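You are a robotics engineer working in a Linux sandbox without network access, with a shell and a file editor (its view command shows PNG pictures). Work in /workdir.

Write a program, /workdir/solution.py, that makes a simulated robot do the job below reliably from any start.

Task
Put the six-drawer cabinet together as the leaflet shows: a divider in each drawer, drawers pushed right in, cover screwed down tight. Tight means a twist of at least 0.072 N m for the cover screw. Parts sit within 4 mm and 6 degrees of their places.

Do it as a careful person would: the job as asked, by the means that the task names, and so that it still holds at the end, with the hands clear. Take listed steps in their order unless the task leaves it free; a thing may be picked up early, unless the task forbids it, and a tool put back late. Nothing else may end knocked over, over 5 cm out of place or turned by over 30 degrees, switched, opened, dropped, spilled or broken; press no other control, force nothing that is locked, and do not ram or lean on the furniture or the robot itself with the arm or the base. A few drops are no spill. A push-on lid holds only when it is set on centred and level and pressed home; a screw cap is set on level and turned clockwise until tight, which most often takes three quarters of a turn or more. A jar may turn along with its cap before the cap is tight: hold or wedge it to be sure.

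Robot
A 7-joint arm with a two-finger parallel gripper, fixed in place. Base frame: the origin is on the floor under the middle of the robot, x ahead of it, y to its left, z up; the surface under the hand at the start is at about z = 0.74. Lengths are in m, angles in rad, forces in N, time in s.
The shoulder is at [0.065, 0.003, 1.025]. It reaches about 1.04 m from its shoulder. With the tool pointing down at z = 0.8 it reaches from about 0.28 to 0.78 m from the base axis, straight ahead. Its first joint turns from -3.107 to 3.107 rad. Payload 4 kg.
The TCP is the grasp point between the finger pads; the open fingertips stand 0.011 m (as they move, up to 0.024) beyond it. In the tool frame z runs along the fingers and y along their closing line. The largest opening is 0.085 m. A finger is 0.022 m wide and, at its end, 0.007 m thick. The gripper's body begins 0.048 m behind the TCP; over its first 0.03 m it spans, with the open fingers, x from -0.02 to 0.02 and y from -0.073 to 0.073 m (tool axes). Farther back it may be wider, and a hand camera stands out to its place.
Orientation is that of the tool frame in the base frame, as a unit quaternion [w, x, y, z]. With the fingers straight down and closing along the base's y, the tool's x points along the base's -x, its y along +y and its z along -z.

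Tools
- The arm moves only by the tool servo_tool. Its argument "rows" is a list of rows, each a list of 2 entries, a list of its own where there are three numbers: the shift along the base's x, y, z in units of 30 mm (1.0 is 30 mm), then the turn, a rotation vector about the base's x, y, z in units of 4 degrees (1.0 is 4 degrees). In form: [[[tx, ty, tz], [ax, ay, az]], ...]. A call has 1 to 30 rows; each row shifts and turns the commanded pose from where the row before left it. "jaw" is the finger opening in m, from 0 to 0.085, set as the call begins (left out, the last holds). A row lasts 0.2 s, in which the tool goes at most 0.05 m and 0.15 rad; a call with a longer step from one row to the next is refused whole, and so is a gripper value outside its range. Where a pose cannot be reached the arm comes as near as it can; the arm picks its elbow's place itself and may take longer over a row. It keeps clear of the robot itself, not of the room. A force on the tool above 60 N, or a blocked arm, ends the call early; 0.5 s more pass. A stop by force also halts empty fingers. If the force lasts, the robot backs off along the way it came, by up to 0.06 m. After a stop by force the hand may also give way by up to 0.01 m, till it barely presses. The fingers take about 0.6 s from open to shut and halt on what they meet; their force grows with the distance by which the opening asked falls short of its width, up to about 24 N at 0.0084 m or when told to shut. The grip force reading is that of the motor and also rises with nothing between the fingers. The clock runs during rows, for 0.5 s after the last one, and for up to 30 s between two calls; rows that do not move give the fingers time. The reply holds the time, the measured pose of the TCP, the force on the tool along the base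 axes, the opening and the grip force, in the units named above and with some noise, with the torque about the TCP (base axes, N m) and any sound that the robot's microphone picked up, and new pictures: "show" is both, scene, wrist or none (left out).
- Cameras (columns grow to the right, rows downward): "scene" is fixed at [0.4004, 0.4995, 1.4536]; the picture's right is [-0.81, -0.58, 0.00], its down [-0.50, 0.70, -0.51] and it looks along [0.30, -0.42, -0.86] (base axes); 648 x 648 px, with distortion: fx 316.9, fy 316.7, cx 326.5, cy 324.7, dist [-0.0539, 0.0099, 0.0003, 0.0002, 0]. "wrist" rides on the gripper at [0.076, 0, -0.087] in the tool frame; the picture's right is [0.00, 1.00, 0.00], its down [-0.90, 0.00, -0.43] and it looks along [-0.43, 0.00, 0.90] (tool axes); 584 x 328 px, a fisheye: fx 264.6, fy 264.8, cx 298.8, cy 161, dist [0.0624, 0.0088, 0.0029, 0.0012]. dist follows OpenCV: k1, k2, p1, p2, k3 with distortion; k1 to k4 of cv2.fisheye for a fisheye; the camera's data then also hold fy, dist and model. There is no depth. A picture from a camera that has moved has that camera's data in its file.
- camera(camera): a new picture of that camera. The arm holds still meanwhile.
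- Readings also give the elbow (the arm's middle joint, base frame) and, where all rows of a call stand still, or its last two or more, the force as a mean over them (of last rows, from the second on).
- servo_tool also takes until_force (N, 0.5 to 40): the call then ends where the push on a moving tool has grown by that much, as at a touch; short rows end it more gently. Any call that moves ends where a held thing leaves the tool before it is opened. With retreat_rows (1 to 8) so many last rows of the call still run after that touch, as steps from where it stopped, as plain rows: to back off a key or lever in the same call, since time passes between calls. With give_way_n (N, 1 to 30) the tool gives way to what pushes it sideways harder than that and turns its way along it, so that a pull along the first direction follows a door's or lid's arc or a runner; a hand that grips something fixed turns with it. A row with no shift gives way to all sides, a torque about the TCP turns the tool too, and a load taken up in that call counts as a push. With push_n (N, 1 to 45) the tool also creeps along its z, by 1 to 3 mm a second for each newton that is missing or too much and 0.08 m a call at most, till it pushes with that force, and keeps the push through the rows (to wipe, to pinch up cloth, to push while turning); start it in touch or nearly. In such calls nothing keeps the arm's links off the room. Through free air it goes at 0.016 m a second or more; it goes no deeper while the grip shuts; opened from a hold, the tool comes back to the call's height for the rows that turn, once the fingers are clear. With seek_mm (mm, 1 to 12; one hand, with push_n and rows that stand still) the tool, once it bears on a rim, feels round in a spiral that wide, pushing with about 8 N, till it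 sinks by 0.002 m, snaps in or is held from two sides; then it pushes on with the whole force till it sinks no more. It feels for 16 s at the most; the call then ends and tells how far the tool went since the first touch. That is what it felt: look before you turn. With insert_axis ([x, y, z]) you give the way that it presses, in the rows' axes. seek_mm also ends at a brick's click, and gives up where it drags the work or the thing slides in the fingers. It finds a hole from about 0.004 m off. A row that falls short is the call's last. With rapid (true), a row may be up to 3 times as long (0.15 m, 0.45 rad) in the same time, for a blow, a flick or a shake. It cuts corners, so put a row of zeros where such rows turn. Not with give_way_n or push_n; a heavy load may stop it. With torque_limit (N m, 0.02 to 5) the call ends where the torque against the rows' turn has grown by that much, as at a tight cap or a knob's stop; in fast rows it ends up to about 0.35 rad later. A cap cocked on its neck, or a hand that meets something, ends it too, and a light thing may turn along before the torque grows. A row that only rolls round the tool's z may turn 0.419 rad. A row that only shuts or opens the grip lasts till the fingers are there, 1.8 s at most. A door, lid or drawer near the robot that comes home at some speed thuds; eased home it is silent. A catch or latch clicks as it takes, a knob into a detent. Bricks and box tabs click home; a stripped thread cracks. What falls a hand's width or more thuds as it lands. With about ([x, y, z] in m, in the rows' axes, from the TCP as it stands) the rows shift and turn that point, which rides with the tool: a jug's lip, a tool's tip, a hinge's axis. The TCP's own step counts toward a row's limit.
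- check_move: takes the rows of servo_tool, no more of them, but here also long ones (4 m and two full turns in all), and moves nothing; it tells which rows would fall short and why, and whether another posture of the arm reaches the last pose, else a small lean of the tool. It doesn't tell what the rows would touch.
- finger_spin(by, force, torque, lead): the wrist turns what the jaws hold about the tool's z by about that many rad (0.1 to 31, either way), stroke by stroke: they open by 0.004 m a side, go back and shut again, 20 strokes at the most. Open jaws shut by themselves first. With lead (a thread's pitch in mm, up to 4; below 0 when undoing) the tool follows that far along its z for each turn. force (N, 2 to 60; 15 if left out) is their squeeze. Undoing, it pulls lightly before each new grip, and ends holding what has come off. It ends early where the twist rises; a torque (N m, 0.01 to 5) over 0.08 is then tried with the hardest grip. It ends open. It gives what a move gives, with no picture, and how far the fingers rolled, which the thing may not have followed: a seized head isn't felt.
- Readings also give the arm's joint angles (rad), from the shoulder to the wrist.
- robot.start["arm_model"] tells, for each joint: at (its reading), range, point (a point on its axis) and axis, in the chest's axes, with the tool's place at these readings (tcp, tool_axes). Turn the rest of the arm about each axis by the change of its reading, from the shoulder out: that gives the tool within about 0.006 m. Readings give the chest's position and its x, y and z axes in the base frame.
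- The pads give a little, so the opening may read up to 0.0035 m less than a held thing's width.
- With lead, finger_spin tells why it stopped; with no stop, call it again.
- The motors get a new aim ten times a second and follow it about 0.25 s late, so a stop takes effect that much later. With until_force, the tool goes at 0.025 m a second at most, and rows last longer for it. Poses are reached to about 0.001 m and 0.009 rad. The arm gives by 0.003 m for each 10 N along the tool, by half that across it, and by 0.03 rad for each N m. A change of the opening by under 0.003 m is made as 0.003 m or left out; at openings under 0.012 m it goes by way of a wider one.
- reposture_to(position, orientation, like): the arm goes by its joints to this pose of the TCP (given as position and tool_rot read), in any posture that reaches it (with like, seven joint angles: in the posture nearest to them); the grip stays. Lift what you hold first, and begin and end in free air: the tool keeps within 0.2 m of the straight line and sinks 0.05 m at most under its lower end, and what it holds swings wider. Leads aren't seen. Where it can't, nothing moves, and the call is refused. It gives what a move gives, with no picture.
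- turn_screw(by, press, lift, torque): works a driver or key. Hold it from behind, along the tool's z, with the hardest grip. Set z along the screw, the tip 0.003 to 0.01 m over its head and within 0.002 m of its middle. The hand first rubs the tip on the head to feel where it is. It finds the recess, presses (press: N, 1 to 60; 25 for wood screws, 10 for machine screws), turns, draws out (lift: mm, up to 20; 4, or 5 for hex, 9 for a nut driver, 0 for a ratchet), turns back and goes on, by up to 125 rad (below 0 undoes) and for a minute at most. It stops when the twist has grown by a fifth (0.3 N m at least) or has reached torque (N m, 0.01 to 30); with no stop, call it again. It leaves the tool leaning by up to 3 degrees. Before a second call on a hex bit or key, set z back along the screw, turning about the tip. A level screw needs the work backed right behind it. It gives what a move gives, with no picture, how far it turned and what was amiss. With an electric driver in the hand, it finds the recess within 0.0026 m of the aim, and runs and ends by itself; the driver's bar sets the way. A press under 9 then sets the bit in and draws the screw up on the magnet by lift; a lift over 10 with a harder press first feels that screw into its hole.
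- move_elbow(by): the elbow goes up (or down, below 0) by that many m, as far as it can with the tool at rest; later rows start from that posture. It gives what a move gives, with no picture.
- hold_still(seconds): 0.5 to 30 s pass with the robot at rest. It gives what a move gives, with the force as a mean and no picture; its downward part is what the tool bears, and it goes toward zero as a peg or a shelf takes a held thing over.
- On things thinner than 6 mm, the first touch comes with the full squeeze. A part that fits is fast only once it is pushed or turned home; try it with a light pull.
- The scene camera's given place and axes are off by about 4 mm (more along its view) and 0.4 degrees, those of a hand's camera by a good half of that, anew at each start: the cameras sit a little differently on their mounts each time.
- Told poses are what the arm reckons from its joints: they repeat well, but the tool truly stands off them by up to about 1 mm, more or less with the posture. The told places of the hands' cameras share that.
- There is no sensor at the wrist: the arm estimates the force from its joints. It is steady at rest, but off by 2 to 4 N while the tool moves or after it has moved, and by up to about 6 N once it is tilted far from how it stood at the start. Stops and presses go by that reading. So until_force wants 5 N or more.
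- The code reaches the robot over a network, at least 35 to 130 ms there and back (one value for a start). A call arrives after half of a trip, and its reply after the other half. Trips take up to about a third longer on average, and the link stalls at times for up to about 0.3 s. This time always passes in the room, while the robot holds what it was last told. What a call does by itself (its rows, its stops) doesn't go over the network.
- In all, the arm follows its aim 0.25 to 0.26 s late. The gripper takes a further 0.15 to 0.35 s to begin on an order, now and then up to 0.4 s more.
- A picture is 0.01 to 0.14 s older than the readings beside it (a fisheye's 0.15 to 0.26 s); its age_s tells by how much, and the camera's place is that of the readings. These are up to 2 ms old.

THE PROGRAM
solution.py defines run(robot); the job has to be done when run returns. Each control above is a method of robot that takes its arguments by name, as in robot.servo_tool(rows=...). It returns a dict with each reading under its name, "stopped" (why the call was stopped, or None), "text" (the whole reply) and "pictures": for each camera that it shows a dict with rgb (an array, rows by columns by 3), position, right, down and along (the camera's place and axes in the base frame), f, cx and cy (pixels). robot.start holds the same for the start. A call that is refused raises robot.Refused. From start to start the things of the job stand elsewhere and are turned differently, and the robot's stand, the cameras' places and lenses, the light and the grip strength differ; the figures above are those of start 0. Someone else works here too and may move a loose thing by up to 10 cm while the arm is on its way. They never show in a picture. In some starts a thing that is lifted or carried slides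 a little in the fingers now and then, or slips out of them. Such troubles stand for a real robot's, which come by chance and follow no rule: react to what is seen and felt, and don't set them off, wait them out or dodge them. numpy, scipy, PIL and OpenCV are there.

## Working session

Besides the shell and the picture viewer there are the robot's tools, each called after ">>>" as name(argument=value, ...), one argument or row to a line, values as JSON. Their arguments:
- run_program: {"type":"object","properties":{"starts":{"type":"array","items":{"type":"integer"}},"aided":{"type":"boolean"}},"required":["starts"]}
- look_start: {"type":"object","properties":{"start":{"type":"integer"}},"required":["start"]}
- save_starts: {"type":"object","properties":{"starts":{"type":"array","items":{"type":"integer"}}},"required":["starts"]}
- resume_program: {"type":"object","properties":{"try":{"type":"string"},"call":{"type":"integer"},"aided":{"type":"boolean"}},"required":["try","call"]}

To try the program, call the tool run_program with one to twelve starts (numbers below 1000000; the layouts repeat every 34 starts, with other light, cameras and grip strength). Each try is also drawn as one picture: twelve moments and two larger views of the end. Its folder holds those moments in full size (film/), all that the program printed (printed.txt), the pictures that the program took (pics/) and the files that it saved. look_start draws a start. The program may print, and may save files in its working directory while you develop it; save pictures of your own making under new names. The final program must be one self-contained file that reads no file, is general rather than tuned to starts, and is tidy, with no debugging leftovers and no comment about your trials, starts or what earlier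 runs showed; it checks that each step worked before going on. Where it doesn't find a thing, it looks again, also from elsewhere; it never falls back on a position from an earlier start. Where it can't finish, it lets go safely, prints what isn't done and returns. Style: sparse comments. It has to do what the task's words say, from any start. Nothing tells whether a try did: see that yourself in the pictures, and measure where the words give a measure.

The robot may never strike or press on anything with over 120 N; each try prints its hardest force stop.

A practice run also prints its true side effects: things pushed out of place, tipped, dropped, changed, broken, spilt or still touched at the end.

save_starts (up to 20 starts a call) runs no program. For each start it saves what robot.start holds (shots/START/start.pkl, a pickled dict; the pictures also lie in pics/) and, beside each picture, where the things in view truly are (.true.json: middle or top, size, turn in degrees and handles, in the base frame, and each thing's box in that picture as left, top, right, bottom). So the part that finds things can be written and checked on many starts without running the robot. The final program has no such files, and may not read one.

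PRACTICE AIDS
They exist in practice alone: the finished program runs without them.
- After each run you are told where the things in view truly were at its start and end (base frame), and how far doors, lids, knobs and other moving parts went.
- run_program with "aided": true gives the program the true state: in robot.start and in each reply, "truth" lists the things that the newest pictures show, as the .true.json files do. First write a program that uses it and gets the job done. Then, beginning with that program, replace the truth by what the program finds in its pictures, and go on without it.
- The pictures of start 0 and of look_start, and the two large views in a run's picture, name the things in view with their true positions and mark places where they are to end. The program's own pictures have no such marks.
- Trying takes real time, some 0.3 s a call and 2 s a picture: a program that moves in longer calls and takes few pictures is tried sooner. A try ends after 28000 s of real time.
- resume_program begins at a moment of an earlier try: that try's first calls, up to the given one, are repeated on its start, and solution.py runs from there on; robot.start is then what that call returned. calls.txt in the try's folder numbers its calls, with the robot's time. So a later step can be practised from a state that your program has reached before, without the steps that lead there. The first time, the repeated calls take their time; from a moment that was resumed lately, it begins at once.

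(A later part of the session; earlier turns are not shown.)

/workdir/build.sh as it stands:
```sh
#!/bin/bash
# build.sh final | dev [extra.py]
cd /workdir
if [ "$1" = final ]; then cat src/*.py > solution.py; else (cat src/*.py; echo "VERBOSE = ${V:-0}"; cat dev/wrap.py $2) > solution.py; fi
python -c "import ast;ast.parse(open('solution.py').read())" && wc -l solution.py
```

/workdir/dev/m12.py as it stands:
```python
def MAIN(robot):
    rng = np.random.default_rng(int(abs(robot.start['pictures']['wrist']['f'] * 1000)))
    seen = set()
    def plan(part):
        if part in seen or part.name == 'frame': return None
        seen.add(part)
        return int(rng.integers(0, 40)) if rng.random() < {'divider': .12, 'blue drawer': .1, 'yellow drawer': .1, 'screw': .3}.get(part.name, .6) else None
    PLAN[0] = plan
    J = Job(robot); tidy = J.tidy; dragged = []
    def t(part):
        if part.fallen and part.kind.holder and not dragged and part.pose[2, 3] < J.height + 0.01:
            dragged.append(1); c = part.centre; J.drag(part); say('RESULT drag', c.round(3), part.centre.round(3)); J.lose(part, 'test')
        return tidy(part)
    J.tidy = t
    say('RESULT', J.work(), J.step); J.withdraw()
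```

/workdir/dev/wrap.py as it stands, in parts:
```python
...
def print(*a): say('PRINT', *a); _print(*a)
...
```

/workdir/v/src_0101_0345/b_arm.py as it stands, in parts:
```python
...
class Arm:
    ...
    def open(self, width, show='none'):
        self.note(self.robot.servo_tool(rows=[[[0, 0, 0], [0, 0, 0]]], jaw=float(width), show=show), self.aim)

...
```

>>> run_program(
  starts=[45,46,47,48],
)

```text
start 45: the program ran to its end; ended at 1850 s after 607 calls; force stops 0; side effects: none; picture: runs/035_start45/film.png
truly, at the start (base frame, m): cabinet frame middle [0.621, -0.031, 0.786], turned -10.0 degrees; cabinet back panel middle [0.547, -0.213, 0.78], turned -86.0 degrees; cabinet shelf middle [0.672, -0.233, 0.758], turned -72.0 degrees; blue plastic drawer middle [0.452, 0.275, 0.756], turned -88.0 degrees; white divider middle [0.385, 0.151, 0.758], turned -82.0 degrees; blue plastic drawer middle [0.435, 0.466, 0.756], turned -87.0 degrees; white divider middle [0.419, 0.156, 0.758], turned -82.0 degrees; blue plastic drawer middle [0.614, 0.355, 0.756], turned -86.0 degrees; white divider middle [0.453, 0.16, 0.758], turned -82.0 degrees; yellow plastic drawer middle [0.424, 0.385, 0.756], turned -99.0 degrees; white divider middle [0.487, 0.165, 0.758], turned -82.0 degrees; yellow plastic drawer middle [0.712, 0.26, 0.756], turned -103.0 degrees; white divider middle [0.52, 0.169, 0.758], turned -82.0 degrees; yellow plastic drawer middle [0.673, 0.5, 0.756], turned -170.0 degrees; white divider middle [0.554, 0.174, 0.758], turned -82.0 degrees; cabinet cover middle [0.42, -0.193, 0.762], turned 101.0 degrees
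truly, at the end (base frame, m): cabinet frame middle [0.621, -0.031, 0.786], turned -9.0 degrees; cabinet shelf middle [0.622, -0.033, 0.808], turned -9.0 degrees; blue plastic drawer middle [0.621, -0.038, 0.772], turned -9.0 degrees; blue plastic drawer middle [0.677, -0.048, 0.772], turned -9.0 degrees; blue plastic drawer middle [0.564, -0.029, 0.772], turned -9.0 degrees; yellow plastic drawer middle [0.621, -0.038, 0.81], turned -9.0 degrees; yellow plastic drawer middle [0.565, -0.029, 0.81], turned -9.0 degrees; yellow plastic drawer middle [0.677, -0.048, 0.81], turned -9.0 degrees; cabinet cover middle [0.622, -0.03, 0.848], turned 171.0 degrees; cover screw middle [0.714, -0.046, 0.827], turned 123.0 degrees; slotted divider block middle [0.49, 0.164, 0.747], turned -83.0 degrees; slotted panel block middle [0.547, -0.213, 0.75], turned -86.0 degrees
The cabinet is assembled.

start 46: the program ran to its end; ended at 1533 s after 522 calls; force stops 0; side effects: none; picture: runs/035_start46/film.png
truly, at the start (base frame, m): cabinet frame middle [0.515, 0.011, 0.786], turned 126.0 degrees; cabinet back panel middle [0.554, -0.224, 0.78], turned -92.0 degrees; cabinet shelf middle [0.686, -0.222, 0.758], turned -5.0 degrees; blue plastic drawer middle [0.442, 0.275, 0.756], turned -91.0 degrees; white divider middle [0.393, 0.191, 0.758], turned -93.0 degrees; blue plastic drawer middle [0.458, 0.46, 0.756], turned -110.0 degrees; white divider middle [0.427, 0.189, 0.758], turned -93.0 degrees; blue plastic drawer middle [0.635, 0.354, 0.756], turned -90.0 degrees; white divider middle [0.461, 0.188, 0.758], turned -93.0 degrees; yellow plastic drawer middle [0.464, 0.366, 0.756], turned -84.0 degrees; white divider middle [0.495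, 0.186, 0.758], turned -93.0 degrees; yellow plastic drawer middle [0.623, 0.281, 0.756], turned -91.0 degrees; white divider middle [0.529, 0.185, 0.758], turned -93.0 degrees; yellow plastic drawer middle [0.691, 0.45, 0.756], turned -74.0 degrees; white divider middle [0.563, 0.183, 0.758], turned -93.0 degrees; cabinet cover middle [0.442, -0.239, 0.762], turned -88.0 degrees
truly, at the end (base frame, m): cabinet frame middle [0.514, 0.011, 0.786], turned 126.0 degrees; cabinet back panel middle [0.473, -0.019, 0.791], turned -54.0 degrees; yellow plastic drawer middle [0.554, -0.029, 0.81], turned 127.0 degrees; yellow plastic drawer middle [0.487, 0.063, 0.81], turned 127.0 degrees; cabinet cover middle [0.514, 0.012, 0.848], turned -54.0 degrees; slotted divider block middle [0.497, 0.186, 0.747], turned -92.0 degrees; slotted panel block middle [0.555, -0.224, 0.75], turned -92.0 degrees; leaflet middle [0.874, 0.064, 0.873], turned -90.0 degrees
The cabinet is assembled.

start 47: the program ran to its end; ended at 2186 s after 701 calls; force stops 0; side effects: none; picture: runs/035_start47/film.png
truly, at the start (base frame, m): cabinet frame middle [0.453, 0.07, 0.786], turned -168.0 degrees; cabinet back panel middle [0.49, -0.155, 0.78], turned -95.0 degrees; cabinet shelf middle [0.617, -0.124, 0.758], turned 108.0 degrees; blue plastic drawer middle [0.435, 0.313, 0.756], turned -80.0 degrees; white divider middle [0.395, 0.217, 0.758], turned -96.0 degrees; blue plastic drawer middle [0.467, 0.575, 0.756], turned -63.0 degrees; white divider middle [0.429, 0.214, 0.758], turned -96.0 degrees; blue plastic drawer middle [0.598, 0.395, 0.756], turned -89.0 degrees; white divider middle [0.462, 0.21, 0.758], turned -96.0 degrees; yellow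 plastic drawer middle [0.431, 0.459, 0.756], turned -83.0 degrees; white divider middle [0.496, 0.207, 0.758], turned -96.0 degrees; yellow plastic drawer middle [0.587, 0.313, 0.756], turned -86.0 degrees; white divider middle [0.53, 0.203, 0.758], turned -96.0 degrees; yellow plastic drawer middle [0.644, 0.505, 0.756], turned -125.0 degrees; white divider middle [0.564, 0.2, 0.758], turned -96.0 degrees; cabinet cover middle [0.382, -0.195, 0.762], turned -87.0 degrees
truly, at the end (base frame, m): cabinet frame middle [0.452, 0.07, 0.786], turned -168.0 degrees; cabinet back panel middle [0.463, 0.019, 0.791], turned 12.0 degrees; cabinet shelf middle [0.452, 0.072, 0.808], turned 11.0 degrees; blue plastic drawer middle [0.451, 0.077, 0.772], turned -169.0 degrees; blue plastic drawer middle [0.396, 0.066, 0.772], turned -169.0 degrees; blue plastic drawer middle [0.507, 0.088, 0.772], turned -168.0 degrees; yellow plastic drawer middle [0.507, 0.088, 0.81], turned -169.0 degrees; yellow plastic drawer middle [0.451, 0.076, 0.81], turned -169.0 degrees; yellow plastic drawer middle [0.396, 0.066, 0.81], turned -168.0 degrees; cabinet cover middle [0.452, 0.07, 0.848], turned 12.0 degrees; cover screw middle [0.544, 0.089, 0.827], turned -102.0 degrees; slotted panel block middle [0.491, -0.154, 0.75], turned -96.0 degrees; slotted divider block middle [0.499, 0.206, 0.747], turned -96.0 degrees; leaflet middle [0.838, -0.019, 0.873], turned -97.0 degrees
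The cabinet is assembled.

start 48: the program ran to its end; ended at 1842 s after 572 calls; force stops 0; side effects: none; picture: runs/035_start48/film.png
truly, at the start (base frame, m): cabinet frame middle [0.554, -0.102, 0.786], turned -29.0 degrees; cabinet back panel middle [0.603, -0.355, 0.78], turned -104.0 degrees; cabinet shelf middle [0.756, -0.329, 0.758], turned -169.0 degrees; blue plastic drawer middle [0.503, 0.174, 0.756], turned -90.0 degrees; white divider middle [0.487, 0.093, 0.758], turned -99.0 degrees; blue plastic drawer middle [0.499, 0.361, 0.756], turned -157.0 degrees; white divider middle [0.521, 0.088, 0.758], turned -99.0 degrees; blue plastic drawer middle [0.703, 0.253, 0.756], turned 70.0 degrees; white divider middle [0.554, 0.082, 0.758], turned -99.0 degrees; yellow plastic drawer middle [0.521, 0.254, 0.756], turned -90.0 degrees; white divider middle [0.588, 0.077, 0.758], turned -99.0 degrees; yellow plastic drawer middle [0.668, 0.168, 0.756], turned -90.0 degrees; white divider middle [0.621, 0.071, 0.758], turned -99.0 degrees; yellow plastic drawer middle [0.705, 0.391, 0.756], turned 124.0 degrees; white divider middle [0.655, 0.066, 0.758], turned -99.0 degrees; cabinet cover middle [0.48, -0.33, 0.762], turned -95.0 degrees
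truly, at the end (base frame, m): cabinet frame middle [0.554, -0.103, 0.786], turned -29.0 degrees; cabinet back panel middle [0.579, -0.057, 0.791], turned -29.0 degrees; cabinet cover middle [0.554, -0.102, 0.848], turned -29.0 degrees; cover screw middle [0.636, -0.148, 0.827], turned -112.0 degrees; slotted divider block middle [0.593, 0.078, 0.747], turned -100.0 degrees
The cabinet is assembled.
```

View /workdir/runs/035_start45/film.png

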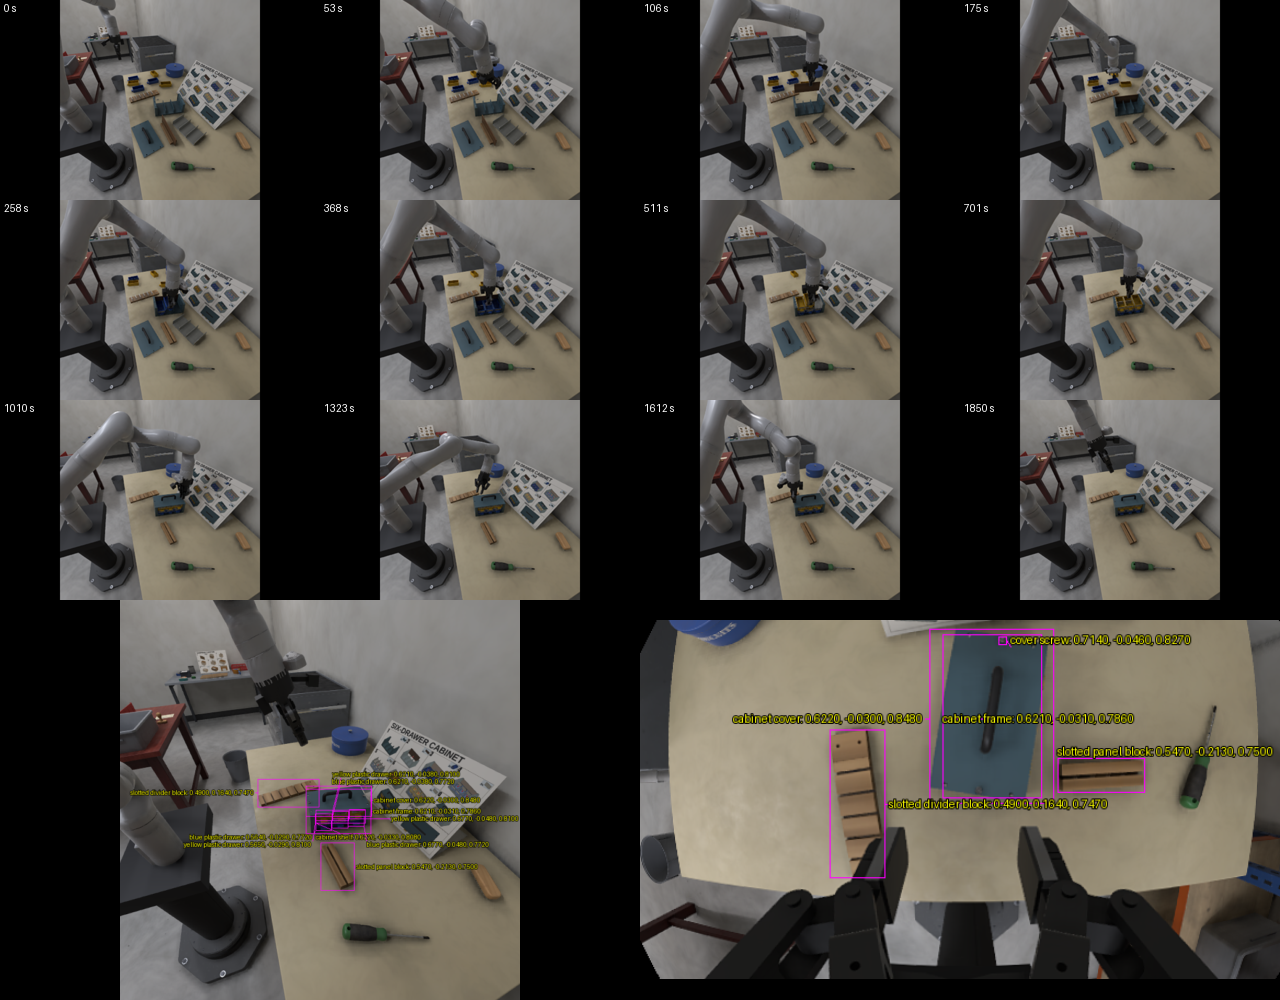

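```bash
cd /workdir; ls runs/035_start45 runs/035_start45/film; ls runs/035_start45/pics | wc -l; ls runs/035_start45/pics | tail -5; tail -25 runs/035_start45/calls.txt; df -h . | tail -1
```

```text
runs/035_start45:
calls.txt
film
film.png
pics
printed.txt
solution.py

runs/035_start45/film:
00_0s.png
01_53s.png
02_106s.png
03_175s.png
04_258s.png
05_368s.png
06_511s.png
07_701s.png
08_1010s.png
09_1323s.png
10_1612s.png
11_1850s.png
424
632_wrist.png
647_wrist.json
647_wrist.png
648_wrist.json
648_wrist.png
583 1735.0 s servo_tool
584 1735.9 s servo_tool
585 1736.8 s servo_tool
586 1738.0 s servo_tool
587 1776.7 s finger_spin
588 1777.7 s servo_tool
589 1784.3 s servo_tool
590 1785.2 s servo_tool
591 1791.4 s servo_tool
592 1793.0 s servo_tool
593 1794.4 s servo_tool
594 1795.2 s servo_tool
595 1796.0 s servo_tool
596 1796.8 s servo_tool
597 1797.7 s servo_tool
598 1798.5 s servo_tool
599 1799.3 s servo_tool
600 1800.1 s servo_tool
601 1800.9 s servo_tool
602 1801.7 s servo_tool
603 1802.5 s servo_tool
604 1803.6 s servo_tool
605 1843.2 s finger_spin
606 1844.7 s servo_tool
607 1849.7 s servo_tool
/dev/vda        252G  4.0G   78G   5% /
```

```bash
cd /workdir && cat > dev/endv.py <<'E'
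import sys,glob,cv2,numpy as np,re
rows=[]
for run in sys.argv[1:]:
  for d in sorted(glob.glob('runs/'+run)):
    calls=[l.split() for l in open(d+'/calls.txt')]
    spins=[(int(c[0]),float(c[1])) for c in calls if c[3]=='finger_spin']
    print(d,'spins',[(a,round(b-float(calls[a-2][1]))) for a,b in spins],'repost',sum(c[3]=='reposture_to' for c in calls))
    pics=sorted(glob.glob(d+'/pics/*_wrist.png'),key=lambda p:int(re.findall(r'(\d+)_wrist',p)[0]))
    f=cv2.imread(sorted(glob.glob(d+'/film/*.png'))[-1])
    row=[cv2.resize(f[200:500,150:600],(492,328))]+[cv2.imread(p)[:,100:500] for p in pics[-2:]]
    rows.append(np.hstack(row))
cv2.imwrite('v/a.png',np.vstack(rows))
E
python dev/endv.py '035*'
```

```text
runs/035_start45 spins [(370, 60), (382, 65), (399, 69), (409, 40), (423, 40), (542, 61), (555, 65), (571, 68), (587, 39), (605, 40)] repost 1
runs/035_start46 spins [(395, 60), (403, 65), (418, 35), (436, 39), (485, 61), (493, 67), (502, 35), (520, 39)] repost 1
runs/035_start47 spins [(473, 61), (486, 66), (494, 69), (502, 40), (520, 38), (616, 63), (634, 66), (649, 83), (661, 52), (686, 42), (698, 43)] repost 2
runs/035_start48 spins [(435, 61), (443, 74), (451, 73), (461, 38), (476, 38), (531, 61), (543, 66), (554, 69), (562, 37), (570, 38)] repost 1
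```

View /workdir/v/a.png

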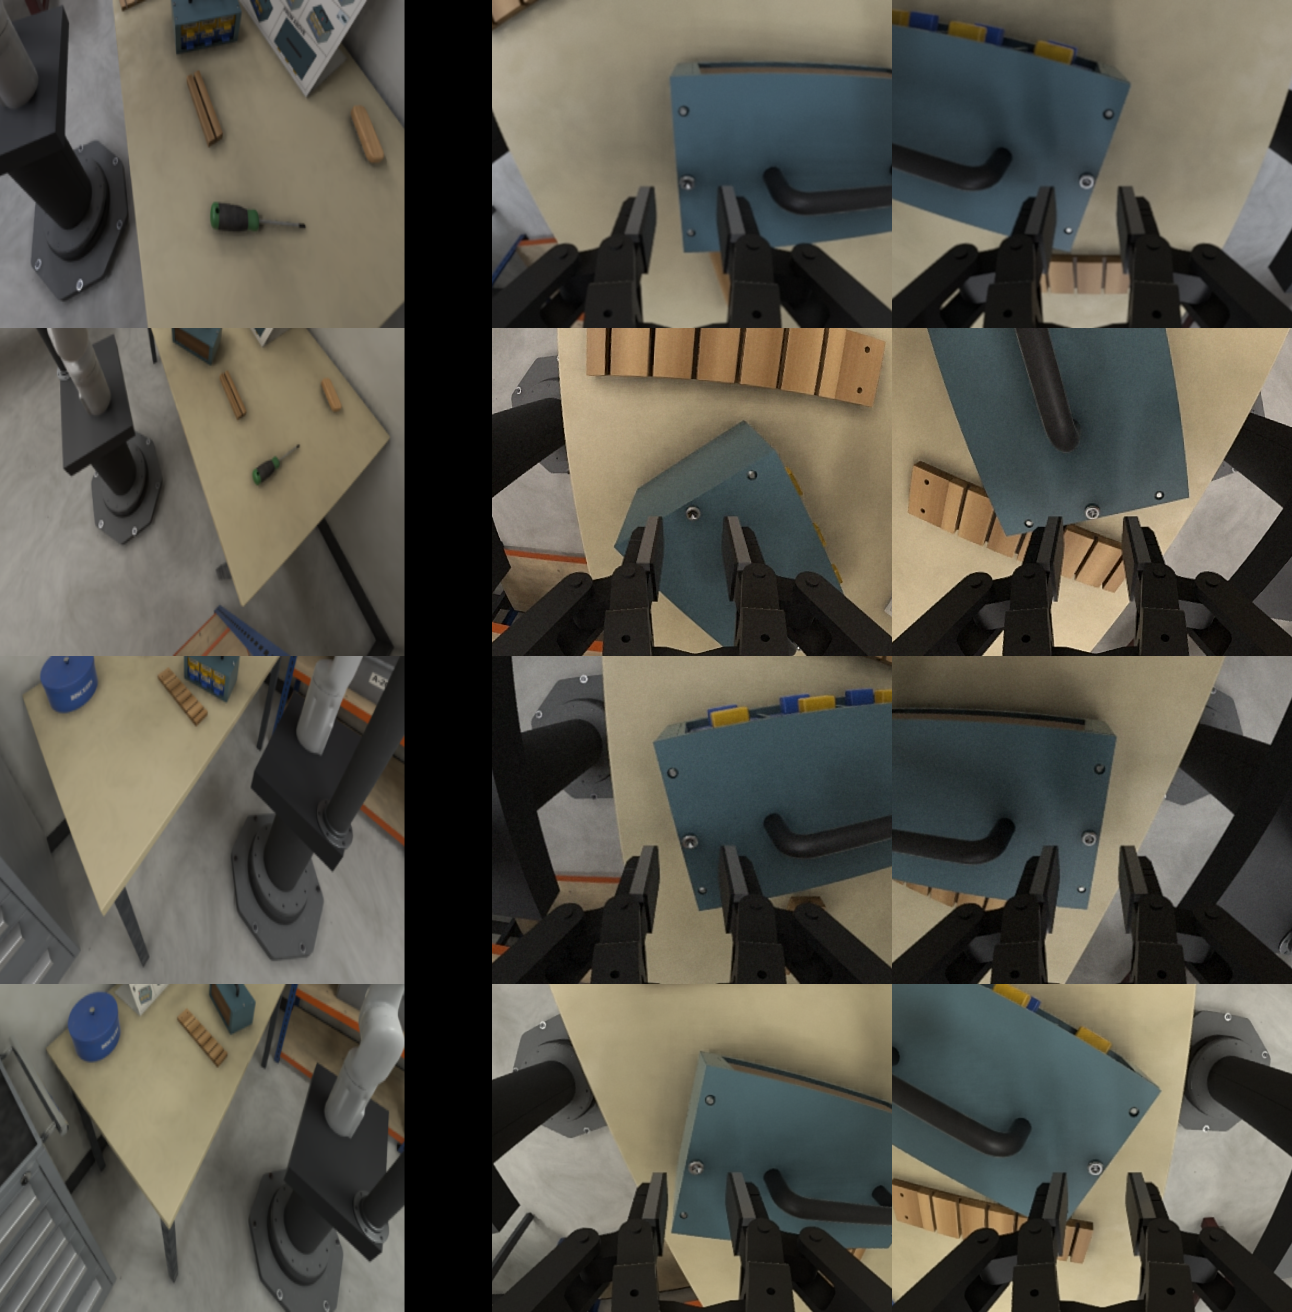

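```bash
cd /workdir && cp solution.py v/final_035.py && cp -r src v/src_0101_0920 && V=0 ./build.sh dev dev/m12.py && cat dev/r.sh
```

```text
2118 solution.py
#!/bin/bash
# compact report
for d in "$@"; do for r in /workdir/runs/$d; do echo "== $(basename $r)"; python - $r <<'P'
import sys,re
L=open(sys.argv[1]+'/log.txt').read().split('\n'); out=[]; taps=0; infeel=0
for l in L:
    t=l[11:].strip(); c=l[:4].strip()
    if t.startswith('feel_in'): infeel=1; taps=0
    if infeel and t.startswith('touch'): taps+=1; continue
    if infeel and (t.startswith('release') or 'MISHAP' in t): infeel=0; out.append('taps%d'%taps)
    if t.startswith('head'): out.append('h'+t[5:])
    elif 'finger_spin' in t: out.append('s'+re.search(r'rolled: (\S+?)\|',t+'|').group(1)[:4]+('!' if 'twist' in t or 'hard' in t else ''))
    elif t.startswith('touch'): out.append('T%s:%s'%(c,t.split('z')[-1][:-2]))
    elif t.startswith('take'): out.append('['+t[5:8]+']')
    elif t.startswith('MISHAP'): out.append('\n %s !! %s'%(c,t[10:90]))
    elif t.startswith('!'): out.append('\n %s %s'%(c,t[:75]))
    elif t.startswith(('transfer','lay_down','put_back','push_in','REFUSED','drag')): out.append('<%s %s>'%(c,t[:50]))
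    elif t.startswith('LOCATE'): out.append('\n %s %s'%(c,re.sub(r'spot.*?\] ','',t)[:-3]))
    elif t.startswith('lying') and 'lying' not in (out or [''])[-1][:0]: out.append('ly'+t.split()[-1])
    elif t.startswith(('END','PRINT','cpu','RESULT')): out.append('\n %s %s'%(l[:10],t[:400]))
print(' '.join(out))
P
done; done
```

>>> run_program(
  starts=[15,16,17,18],
  aided=true,
)

```text
start 15: the program ran to its end; ended at 2677 s after 851 calls; force stops 0; side effects: none; picture: runs/036_start15/film.png
truly, at the start (base frame, m): cabinet frame middle [0.543, 0.024, 0.786], turned 4.0 degrees; cabinet back panel middle [0.545, -0.249, 0.78], turned -95.0 degrees; cabinet shelf middle [0.67, -0.173, 0.758], turned 115.0 degrees; blue plastic drawer middle [0.471, 0.281, 0.756], turned -91.0 degrees; white divider middle [0.46, 0.161, 0.758], turned -83.0 degrees; blue plastic drawer middle [0.51, 0.494, 0.756], turned -171.0 degrees; white divider middle [0.493, 0.165, 0.758], turned -83.0 degrees; blue plastic drawer middle [0.687, 0.356, 0.756], turned -85.0 degrees; white divider middle [0.527, 0.169, 0.758], turned -83.0 degrees; yellow plastic drawer middle [0.419, 0.361, 0.756], turned -103.0 degrees; white divider middle [0.561, 0.174, 0.758], turned -83.0 degrees; yellow plastic drawer middle [0.601, 0.267, 0.756], turned -89.0 degrees; white divider middle [0.594, 0.178, 0.758], turned -83.0 degrees; yellow plastic drawer middle [0.697, 0.459, 0.756], turned -104.0 degrees; white divider middle [0.628, 0.182, 0.758], turned -83.0 degrees; cabinet cover middle [0.425, -0.192, 0.762], turned 83.0 degrees
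truly, at the end (base frame, m): cabinet frame middle [0.544, 0.025, 0.786], turned 4.0 degrees; cabinet back panel middle [0.541, 0.077, 0.791], turned 4.0 degrees; yellow plastic drawer middle [0.602, 0.022, 0.81], turned 4.0 degrees; cabinet cover middle [0.544, 0.025, 0.848], turned -176.0 degrees; cover screw middle [0.638, 0.031, 0.827], turned -99.0 degrees; slotted divider block middle [0.565, 0.174, 0.747], turned -83.0 degrees; slotted panel block middle [0.547, -0.249, 0.75], turned -94.0 degrees

start 16: the program ran to its end; ended at 3094 s after 1002 calls; force stops 0; side effects: none; picture: runs/036_start16/film.png
truly, at the start (base frame, m): cabinet frame middle [0.559, 0.103, 0.786], turned 56.0 degrees; cabinet back panel middle [0.635, -0.127, 0.78], turned -95.0 degrees; cabinet shelf middle [0.788, -0.185, 0.758], turned 0.0 degrees; blue plastic drawer middle [0.459, 0.368, 0.756], turned -90.0 degrees; white divider middle [0.457, 0.278, 0.758], turned -86.0 degrees; blue plastic drawer middle [0.447, 0.542, 0.756], turned -105.0 degrees; white divider middle [0.491, 0.281, 0.758], turned -86.0 degrees; blue plastic drawer middle [0.654, 0.48, 0.756], turned -99.0 degrees; white divider middle [0.525, 0.283, 0.758], turned -86.0 degrees; yellow plastic drawer middle [0.515, 0.446, 0.756], turned -88.0 degrees; white divider middle [0.559, 0.286, 0.758], turned -86.0 degrees; yellow plastic drawer middle [0.682, 0.391, 0.756], turned -95.0 degrees; white divider middle [0.593, 0.289, 0.758], turned -86.0 degrees; yellow plastic drawer middle [0.642, 0.602, 0.756], turned -163.0 degrees; white divider middle [0.627, 0.291, 0.758], turned -86.0 degrees; cabinet cover middle [0.448, -0.145, 0.762], turned -87.0 degrees
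truly, at the end (base frame, m): cabinet frame middle [0.559, 0.103, 0.786], turned 56.0 degrees; cabinet back panel middle [0.516, 0.132, 0.791], turned 56.0 degrees; yellow plastic drawer middle [0.534, 0.053, 0.81], turned 56.0 degrees; yellow plastic drawer middle [0.565, 0.1, 0.81], turned 57.0 degrees; yellow plastic drawer middle [0.597, 0.147, 0.81], turned 56.0 degrees; cabinet cover middle [0.559, 0.103, 0.848], turned 56.0 degrees; cover screw middle [0.611, 0.181, 0.827], turned -144.0 degrees; slotted panel block middle [0.636, -0.132, 0.75], turned -94.0 degrees; slotted divider block middle [0.563, 0.286, 0.747], turned -86.0 degrees

start 17: the program ran to its end; ended at 2663 s after 789 calls; force stops 0; side effects: none; picture: runs/036_start17/film.png
truly, at the start (base frame, m): cabinet frame middle [0.693, 0.012, 0.786], turned -131.0 degrees; cabinet back panel middle [0.606, -0.223, 0.78], turned -69.0 degrees; cabinet shelf middle [0.786, -0.258, 0.758], turned -76.0 degrees; blue plastic drawer middle [0.498, 0.268, 0.756], turned -94.0 degrees; white divider middle [0.47, 0.183, 0.758], turned -89.0 degrees; blue plastic drawer middle [0.527, 0.466, 0.756], turned 143.0 degrees; white divider middle [0.504, 0.184, 0.758], turned -89.0 degrees; blue plastic drawer middle [0.655, 0.339, 0.756], turned -86.0 degrees; white divider middle [0.538, 0.184, 0.758], turned -89.0 degrees; yellow plastic drawer middle [0.499, 0.349, 0.756], turned -86.0 degrees; white divider middle [0.572, 0.185, 0.758], turned -89.0 degrees; yellow plastic drawer middle [0.648, 0.264, 0.756], turned -94.0 degrees; white divider middle [0.606, 0.186, 0.758], turned -89.0 degrees; yellow plastic drawer middle [0.728, 0.462, 0.756], turned 68.0 degrees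; white divider middle [0.64, 0.186, 0.758], turned -89.0 degrees; cabinet cover middle [0.476, -0.063, 0.762], turned 85.0 degrees
truly, at the end (base frame, m): cabinet frame middle [0.68, 0.002, 0.786], turned -131.0 degrees; cabinet back panel middle [0.72, -0.032, 0.791], turned 49.0 degrees; blue plastic drawer middle [0.675, 0.006, 0.772], turned -131.0 degrees; blue plastic drawer middle [0.713, 0.049, 0.772], turned -131.0 degrees; yellow plastic drawer middle [0.675, 0.008, 0.81], turned -131.0 degrees; yellow plastic drawer middle [0.713, 0.05, 0.81], turned -131.0 degrees; yellow plastic drawer middle [0.637, -0.036, 0.81], turned -131.0 degrees; cabinet cover middle [0.681, 0.002, 0.848], turned 49.0 degrees; cover screw middle [0.618, -0.069, 0.827], turned 131.0 degrees; cover screw middle [0.742, 0.072, 0.827], turned -63.0 degrees; slotted divider block middle [0.576, 0.185, 0.747], turned -89.0 degrees; slotted panel block middle [0.606, -0.223, 0.75], turned -68.0 degrees

start 18: the program ran to its end; ended at 2489 s after 749 calls; force stops 0; side effects: none; picture: runs/036_start18/film.png
truly, at the start (base frame, m): cabinet frame middle [0.552, -0.068, 0.786], turned 150.0 degrees; cabinet back panel middle [0.597, -0.335, 0.78], turned -90.0 degrees; cabinet shelf middle [0.705, -0.292, 0.758], turned -106.0 degrees; blue plastic drawer middle [0.481, 0.17, 0.756], turned -93.0 degrees; white divider middle [0.48, 0.078, 0.758], turned -90.0 degrees; blue plastic drawer middle [0.49, 0.372, 0.756], turned -70.0 degrees; white divider middle [0.514, 0.078, 0.758], turned -90.0 degrees; blue plastic drawer middle [0.665, 0.238, 0.756], turned -86.0 degrees; white divider middle [0.548, 0.078, 0.758], turned -90.0 degrees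; yellow plastic drawer middle [0.478, 0.247, 0.756], turned -88.0 degrees; white divider middle [0.582, 0.078, 0.758], turned -90.0 degrees; yellow plastic drawer middle [0.672, 0.161, 0.756], turned -89.0 degrees; white divider middle [0.616, 0.078, 0.758], turned -90.0 degrees; yellow plastic drawer middle [0.642, 0.337, 0.756], turned -67.0 degrees; white divider middle [0.65, 0.078, 0.758], turned -90.0 degrees; cabinet cover middle [0.485, -0.321, 0.762], turned -99.0 degrees
truly, at the end (base frame, m): cabinet frame middle [0.534, -0.036, 0.786], turned 154.0 degrees; cabinet back panel middle [0.512, -0.082, 0.791], turned -26.0 degrees; yellow plastic drawer middle [0.589, -0.055, 0.81], turned 153.0 degrees; yellow plastic drawer middle [0.486, -0.004, 0.81], turned 154.0 degrees; cabinet cover middle [0.535, -0.035, 0.848], turned -26.0 degrees; cover screw middle [0.619, -0.077, 0.827], turned -104.0 degrees; slotted divider block middle [0.585, 0.085, 0.747], turned -93.0 degrees
```

```bash
cd /workdir && dev/r.sh '036*'
```

```text
== 036_start15
[bac] 
 30 ! servo_tool z195 INJECTED at z 195 
 30 !! insert the back panel has slipped out 
 45 LOCATE 126 back panel at [553.2, 75.9, 827.7] up [-0.47, -0.0, 0.88] merit 0.72 <45 transfer back panel 0 w4 c0.32 (0, 165, 0)> [bac] T64:85 [bac] T85:158 
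 97 !! insert the back panel has slid in the fingers <97 put_back> [bac] 
 113 ! servo_tool z112 stopped in row 5: the held thing left the tool; the comma 
 113 !! take the back panel has slipped out 
 129 LOCATE 367 back panel at [547.4, -252.4, 779.6] up [0.01, -0.01, 1.0] merit 0.66 [bac] [blu] [blu] [blu] [div] [div] [div] [she] 
 259 ! servo_tool z154 INJECTED at z 154 
 259 !! insert the shelf has slipped out 
 274 LOCATE 841 shelf at [558.1, -7.1, 827.9] up [0.25, -0.11, 0.96] merit 0.63 <274 transfer shelf 0 w3 c0.09 (3, 270, 0)> [she] [she] [yel] [yel] <359 transfer yellow drawer 0 w52 c0.12 (0, 300, 0)> [yel] [yel] [div] [div] [div] [cov] 
 443 ! servo_tool z175 INJECTED at z 175 
 443 !! insert the cover has slipped out 
 458 LOCATE 1430 cover at [544.6, 24.1, 845.8] up [0.01, -0.0, 1.0] merit 0.77 <458 transfer cover 0 w12 c0.15 (0, 180, 1)> [cov] [cov] [scr] taps12 h8.1 s14.8 h6.0 s14.8 h4.2 s14.8 h2.9 s6.99 h3.0 s6.99 ly0.82 <649 transfer screw 0 w17 c0.48 (2, 180, 0)> [scr] ly0.89 ly0.77 <662 transfer screw 0 w8 c0.24 (0, 195, 1)> [scr] ly0.8 ly0.84 [scr] ly0.82 taps8 h8.2 s14.9 h6.1 s14.9 h4.5 s14.9 h4.1 s14.9 h3.3 s6.99 h4.3 s14.9 h4.4 s14.9 h4.3 s14.9 h3.6 s6.99 
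  850  2672 RESULT None screwing the cover down 
  851  2677 cpu 123 MB 444
== 036_start16
[bac] 
 30 ! servo_tool z192 INJECTED at z 192 
 30 !! insert the back panel has slipped out 
 46 LOCATE 128 back panel at [529.7, 122.7, 791.6] up [0.0, 1.0, 0.0] merit 0.82 <46 transfer back panel 2 w71 c0.16 (1, 270, 1)> [bac] 
 66 LOCATE 181 back panel at [700.2, 49.7, 741.2] up [-0.0, 1.0, 0.01] merit 0.89 <66 transfer back panel 2 w71 c0.16 (1, 270, 0)> [bac] 
 87 LOCATE 237 back panel at [701.0, 50.1, 741.1] up [0.0, 1.0, 0.0] merit 0.91 <87 transfer back panel 2 w71 c0.28 (1, 255, 1)> [bac] 
 108 LOCATE 293 back panel at [700.7, 49.9, 741.3] up [-0.0, 1.0, -0.0] merit 0.89 <108 transfer back panel 2 w71 c0.28 (1, 285, 0)> [bac] 
 126 LOCATE 343 back panel at [700.0, 50.5, 741.5] up [-0.0, -1.0, 0.01] merit 0.88 <126 transfer back panel 2 w71 c0.16 (1, 90, 0)> [bac] 
 145 LOCATE 395 back panel at [700.4, 50.0, 741.2] up [-0.0, -1.0, 0.0] merit 0.91 
 145 !! recover the back panel cannot be set upright 
 163 LOCATE 448 back panel at [700.3, 50.0, 741.5] up [0.0, 1.0, 0.01] merit 0.89 <163 drag back panel> T166:27 
  168   515 RESULT drag [0.7   0.05  0.741] [0.64  0.05  0.741] 
 168 !! recover the back panel test 
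 186 LOCATE 511 back panel at [644.3, 49.8, 741.2] up [0.0, 1.0, 0.02] merit 0.80 <186 transfer back panel 2 w71 c1.11 (1, 285, 1)> [bac] 
 195 !! take the back panel is not taken 
 212 LOCATE 584 back panel at [646.5, 46.4, 741.0] up [0.01, 1.0, 0.01] merit 0.79 <212 drag back panel> T215:27 
 217 !! fetch the back panel cannot be taken 
 234 LOCATE 645 back panel at [607.4, 6.3, 742.2] up [0.0, -1.0, 0.05] merit 0.76 <234 drag back panel> T237:27 
 239 !! fetch the back panel cannot be taken 
 256 LOCATE 705 back panel at [585.6, -48.3, 741.5] up [-0.0, 1.0, -0.01] merit 0.80 <256 transfer back panel 1 w71 c0.73 (1, 330, 0)> [bac] 
 289 LOCATE 788 back panel at [629.2, -130.9, 830.9] up [-1.0, 0.08, -0.0] merit 0.74 <289 transfer back panel 0 w4 c0.42 (0, 135, 1)> [bac] [bac] T342:157 [blu] [blu] <402 transfer blue drawer 0 w3 c0.09 (6, 195, 0)> [blu] [blu] [div] [div] [div] <487 transfer shelf 0 w3 c0.13 (4, 255, 1)> [she] 
 496 ! servo_tool z185 INJECTED at z 185 
 496 !! set_down the shelf has slipped out 
 512 LOCATE 1465 shelf at [750.9, -152.6, 757.5] up [0.0, 0.0, 1.0] merit 0.74 [she] [yel] [yel] <577 transfer yellow drawer 0 w3 c0.12 (6, 150, 1)> [yel] 
 579 !! take the yellow drawer faces the other way <592 transfer yellow drawer 0 w3 c0.12 (5, 210, 0)> [yel] [yel] [div] [div] [div] [cov] 
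 675 ! servo_tool z176 INJECTED at z 176 
 675 !! insert the cover has slipped out 
 691 LOCATE 2050 cover at [559.3, 101.7, 845.8] up [-0.0, 0.0, 1.0] merit 0.87 <691 transfer cover 0 w12 c0.15 (0, 180, 1)> [cov] [cov] [scr] taps2 h8.3 s14.8 h6.2 s14.8 h4.4 s14.8 h3.3 s6.99 h3.2 s2.39! ly0.7 ly0.66 ly0.66 ly0.63 ly0.69 ly0.64 
 842 !! find_screw no screw is to be seen ly0.66 ly0.73 <877 transfer screw 0 w17 c0.48 (2, 180, 1)> [scr] ly0.87 ly0.84 <894 transfer screw 0 w8 c0.24 (0, 180, 1)> [scr] ly0.84 ly0.81 [scr] ly0.84 taps2 h8.4 s14.9 h6.1 s14.9 h4.3 s10.0 h3.5 s3.05! h3.7 s6.99 
 1001  3089 RESULT None screwing the cover down 
 1002  3094 cpu 207 MB 453
== 036_start17
<15 transfer frame 0 w60 c0.19 (0, 300, 1)> [fra] [bac] 
 40 ! servo_tool z196 INJECTED at z 196 
 40 !! insert the back panel has slipped out 
 57 LOCATE 158 back panel at [718.4, -31.3, 790.4] up [-0.01, -0.01, 1.0] merit 0.79 <57 transfer back panel 0 w4 c0.28 (0, 180, 0)> [bac] 
 67 ! servo_tool z126 stopped in row 5: the held thing left the tool; the comma 
 67 !! take the back panel has slipped out 
 83 LOCATE 230 back panel at [718.1, -31.6, 790.4] up [-0.0, 0.01, 1.0] merit 0.79 <83 transfer back panel 0 w4 c0.32 (0, 195, 0)> [bac] [bac] [blu] [blu] [blu] [div] [div] [div] [she] 
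 230 ! servo_tool z156 INJECTED at z 156 
 230 !! insert the shelf has slipped out 
 247 LOCATE 751 shelf at [676.8, 3.9, 807.7] up [-0.0, -0.0, 1.0] merit 0.72 <247 transfer shelf 0 w3 c0.13 (2, 255, 1)> [she] [she] [yel] [yel] <324 transfer yellow drawer 0 w3 c0.12 (5, 150, 1)> [yel] [yel] [div] [div] [div] [cov] 
 415 ! servo_tool z175 INJECTED at z 175 
 415 !! insert the cover has slipped out 
 431 LOCATE 1340 cover at [679.3, 3.8, 845.9] up [0.0, 0.0, 1.0] merit 0.86 <431 transfer cover 0 w12 c0.15 (0, 180, 0)> [cov] [cov] [scr] taps1 h8.1 s14.4 h6.3 s14.4 h4.2 s14.4 h2.9 s6.99 h3.1 s6.99 ly0.71 ly0.65 ly0.69 ly0.63 ly0.62 ly0.65 
 573 !! find_screw no screw is to be seen ly0.7 ly0.56 ly0.74 <612 transfer screw 0 w8 c0.30 (0, 225, 0)> [scr] ly0.71 
 615 ! servo_tool z61  out of reach, approached as far as the arm can: row 12 (r 
 616 !! take the arm was stopped: it fell short ly0.73 <646 transfer screw 0 w8 c0.30 (0, 225, 0)> [scr] ly0.75 
 649 ! servo_tool z61  out of reach, approached as far as the arm can: row 12 (r 
 650 !! take the arm was stopped: it fell short ly0.72 <681 transfer screw 0 w8 c0.39 (0, 210, 1)> [scr] ly0.74 ly0.79 [scr] ly0.85 taps1 h7.3 s13.2 h6.4 s14.8 h4.5 s14.8 h3.1 s6.99 h3.4 s3.57! 
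  788  2657 RESULT None screwing the cover down 
  789  2663 cpu 196 MB 443
== 036_start18
[bac] 
 31 ! servo_tool z164 INJECTED at z 164 
 31 !! insert the back panel has slipped out 
 46 LOCATE 131 back panel at [536.0, -117.1, 826.2] up [-0.46, 0.01, 0.89] merit 0.69 <46 transfer back panel 0 w4 c0.32 (0, 165, 0)> [bac] [bac] [blu] [blu] [blu] 
 119 !! take the blue drawer is not taken 
 137 LOCATE 411 blue drawer at [747.4, 245.5, 754.9] up [-0.01, 0.0, 1.0] merit 0.60 [blu] [div] [div] [div] [she] 
 210 ! servo_tool z154 INJECTED at z 154 
 210 !! insert the shelf has slipped out 
 225 LOCATE 703 shelf at [552.2, -65.6, 807.1] up [0.0, 0.01, 1.0] merit 0.65 <225 drag shelf> T228:77 
 231 !! drag the arm was stopped: it fell short 
 247 LOCATE 763 shelf at [534.7, -32.2, 806.5] up [-0.0, 0.0, 1.0] merit 0.62 <247 transfer shelf 0 w3 c0.09 (2, 270, 1)> [she] 
 268 !! inspect the frame is not where it was [she] [yel] [yel] [yel] T343:128 [div] [div] T386:94 [div] [cov] 
 417 ! servo_tool z170 INJECTED at z 170 
 417 !! insert the cover has slipped out 
 433 LOCATE 1362 cover at [536.1, -171.1, 760.0] up [0.0, 0.03, 1.0] merit 0.84 <433 transfer cover 0 w12 c0.15 (0, 180, 0)> [cov] [cov] [scr] taps1 h7.6 s14.8 h5.8 s14.8 h3.8 s14.8 h2.8 s6.99 h2.8 s6.99 ly0.68 ly0.65 ly0.74 ly0.81 <590 transfer screw 0 w8 c0.32 (0, 165, 1)> [scr] ly0.84 ly0.86 [scr] ly0.85 
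 612 ! servo_tool z175 stopped in row 6: the held thing left the tool; the comma taps0 
 612 !! feel_in the screw has slipped out ly0.48 ly0.79 ly0.78 <647 transfer screw 0 w8 c0.24 (0, 180, 0)> [scr] ly0.64 ly0.77 [scr] ly0.82 taps2 h8.4 s14.9 h6.4 s14.9 h4.8 s14.9 h3.6 s6.99 h3.5 s6.99 
  748  2484 RESULT None screwing the cover down 
  749  2489 cpu 176 MB 439
```

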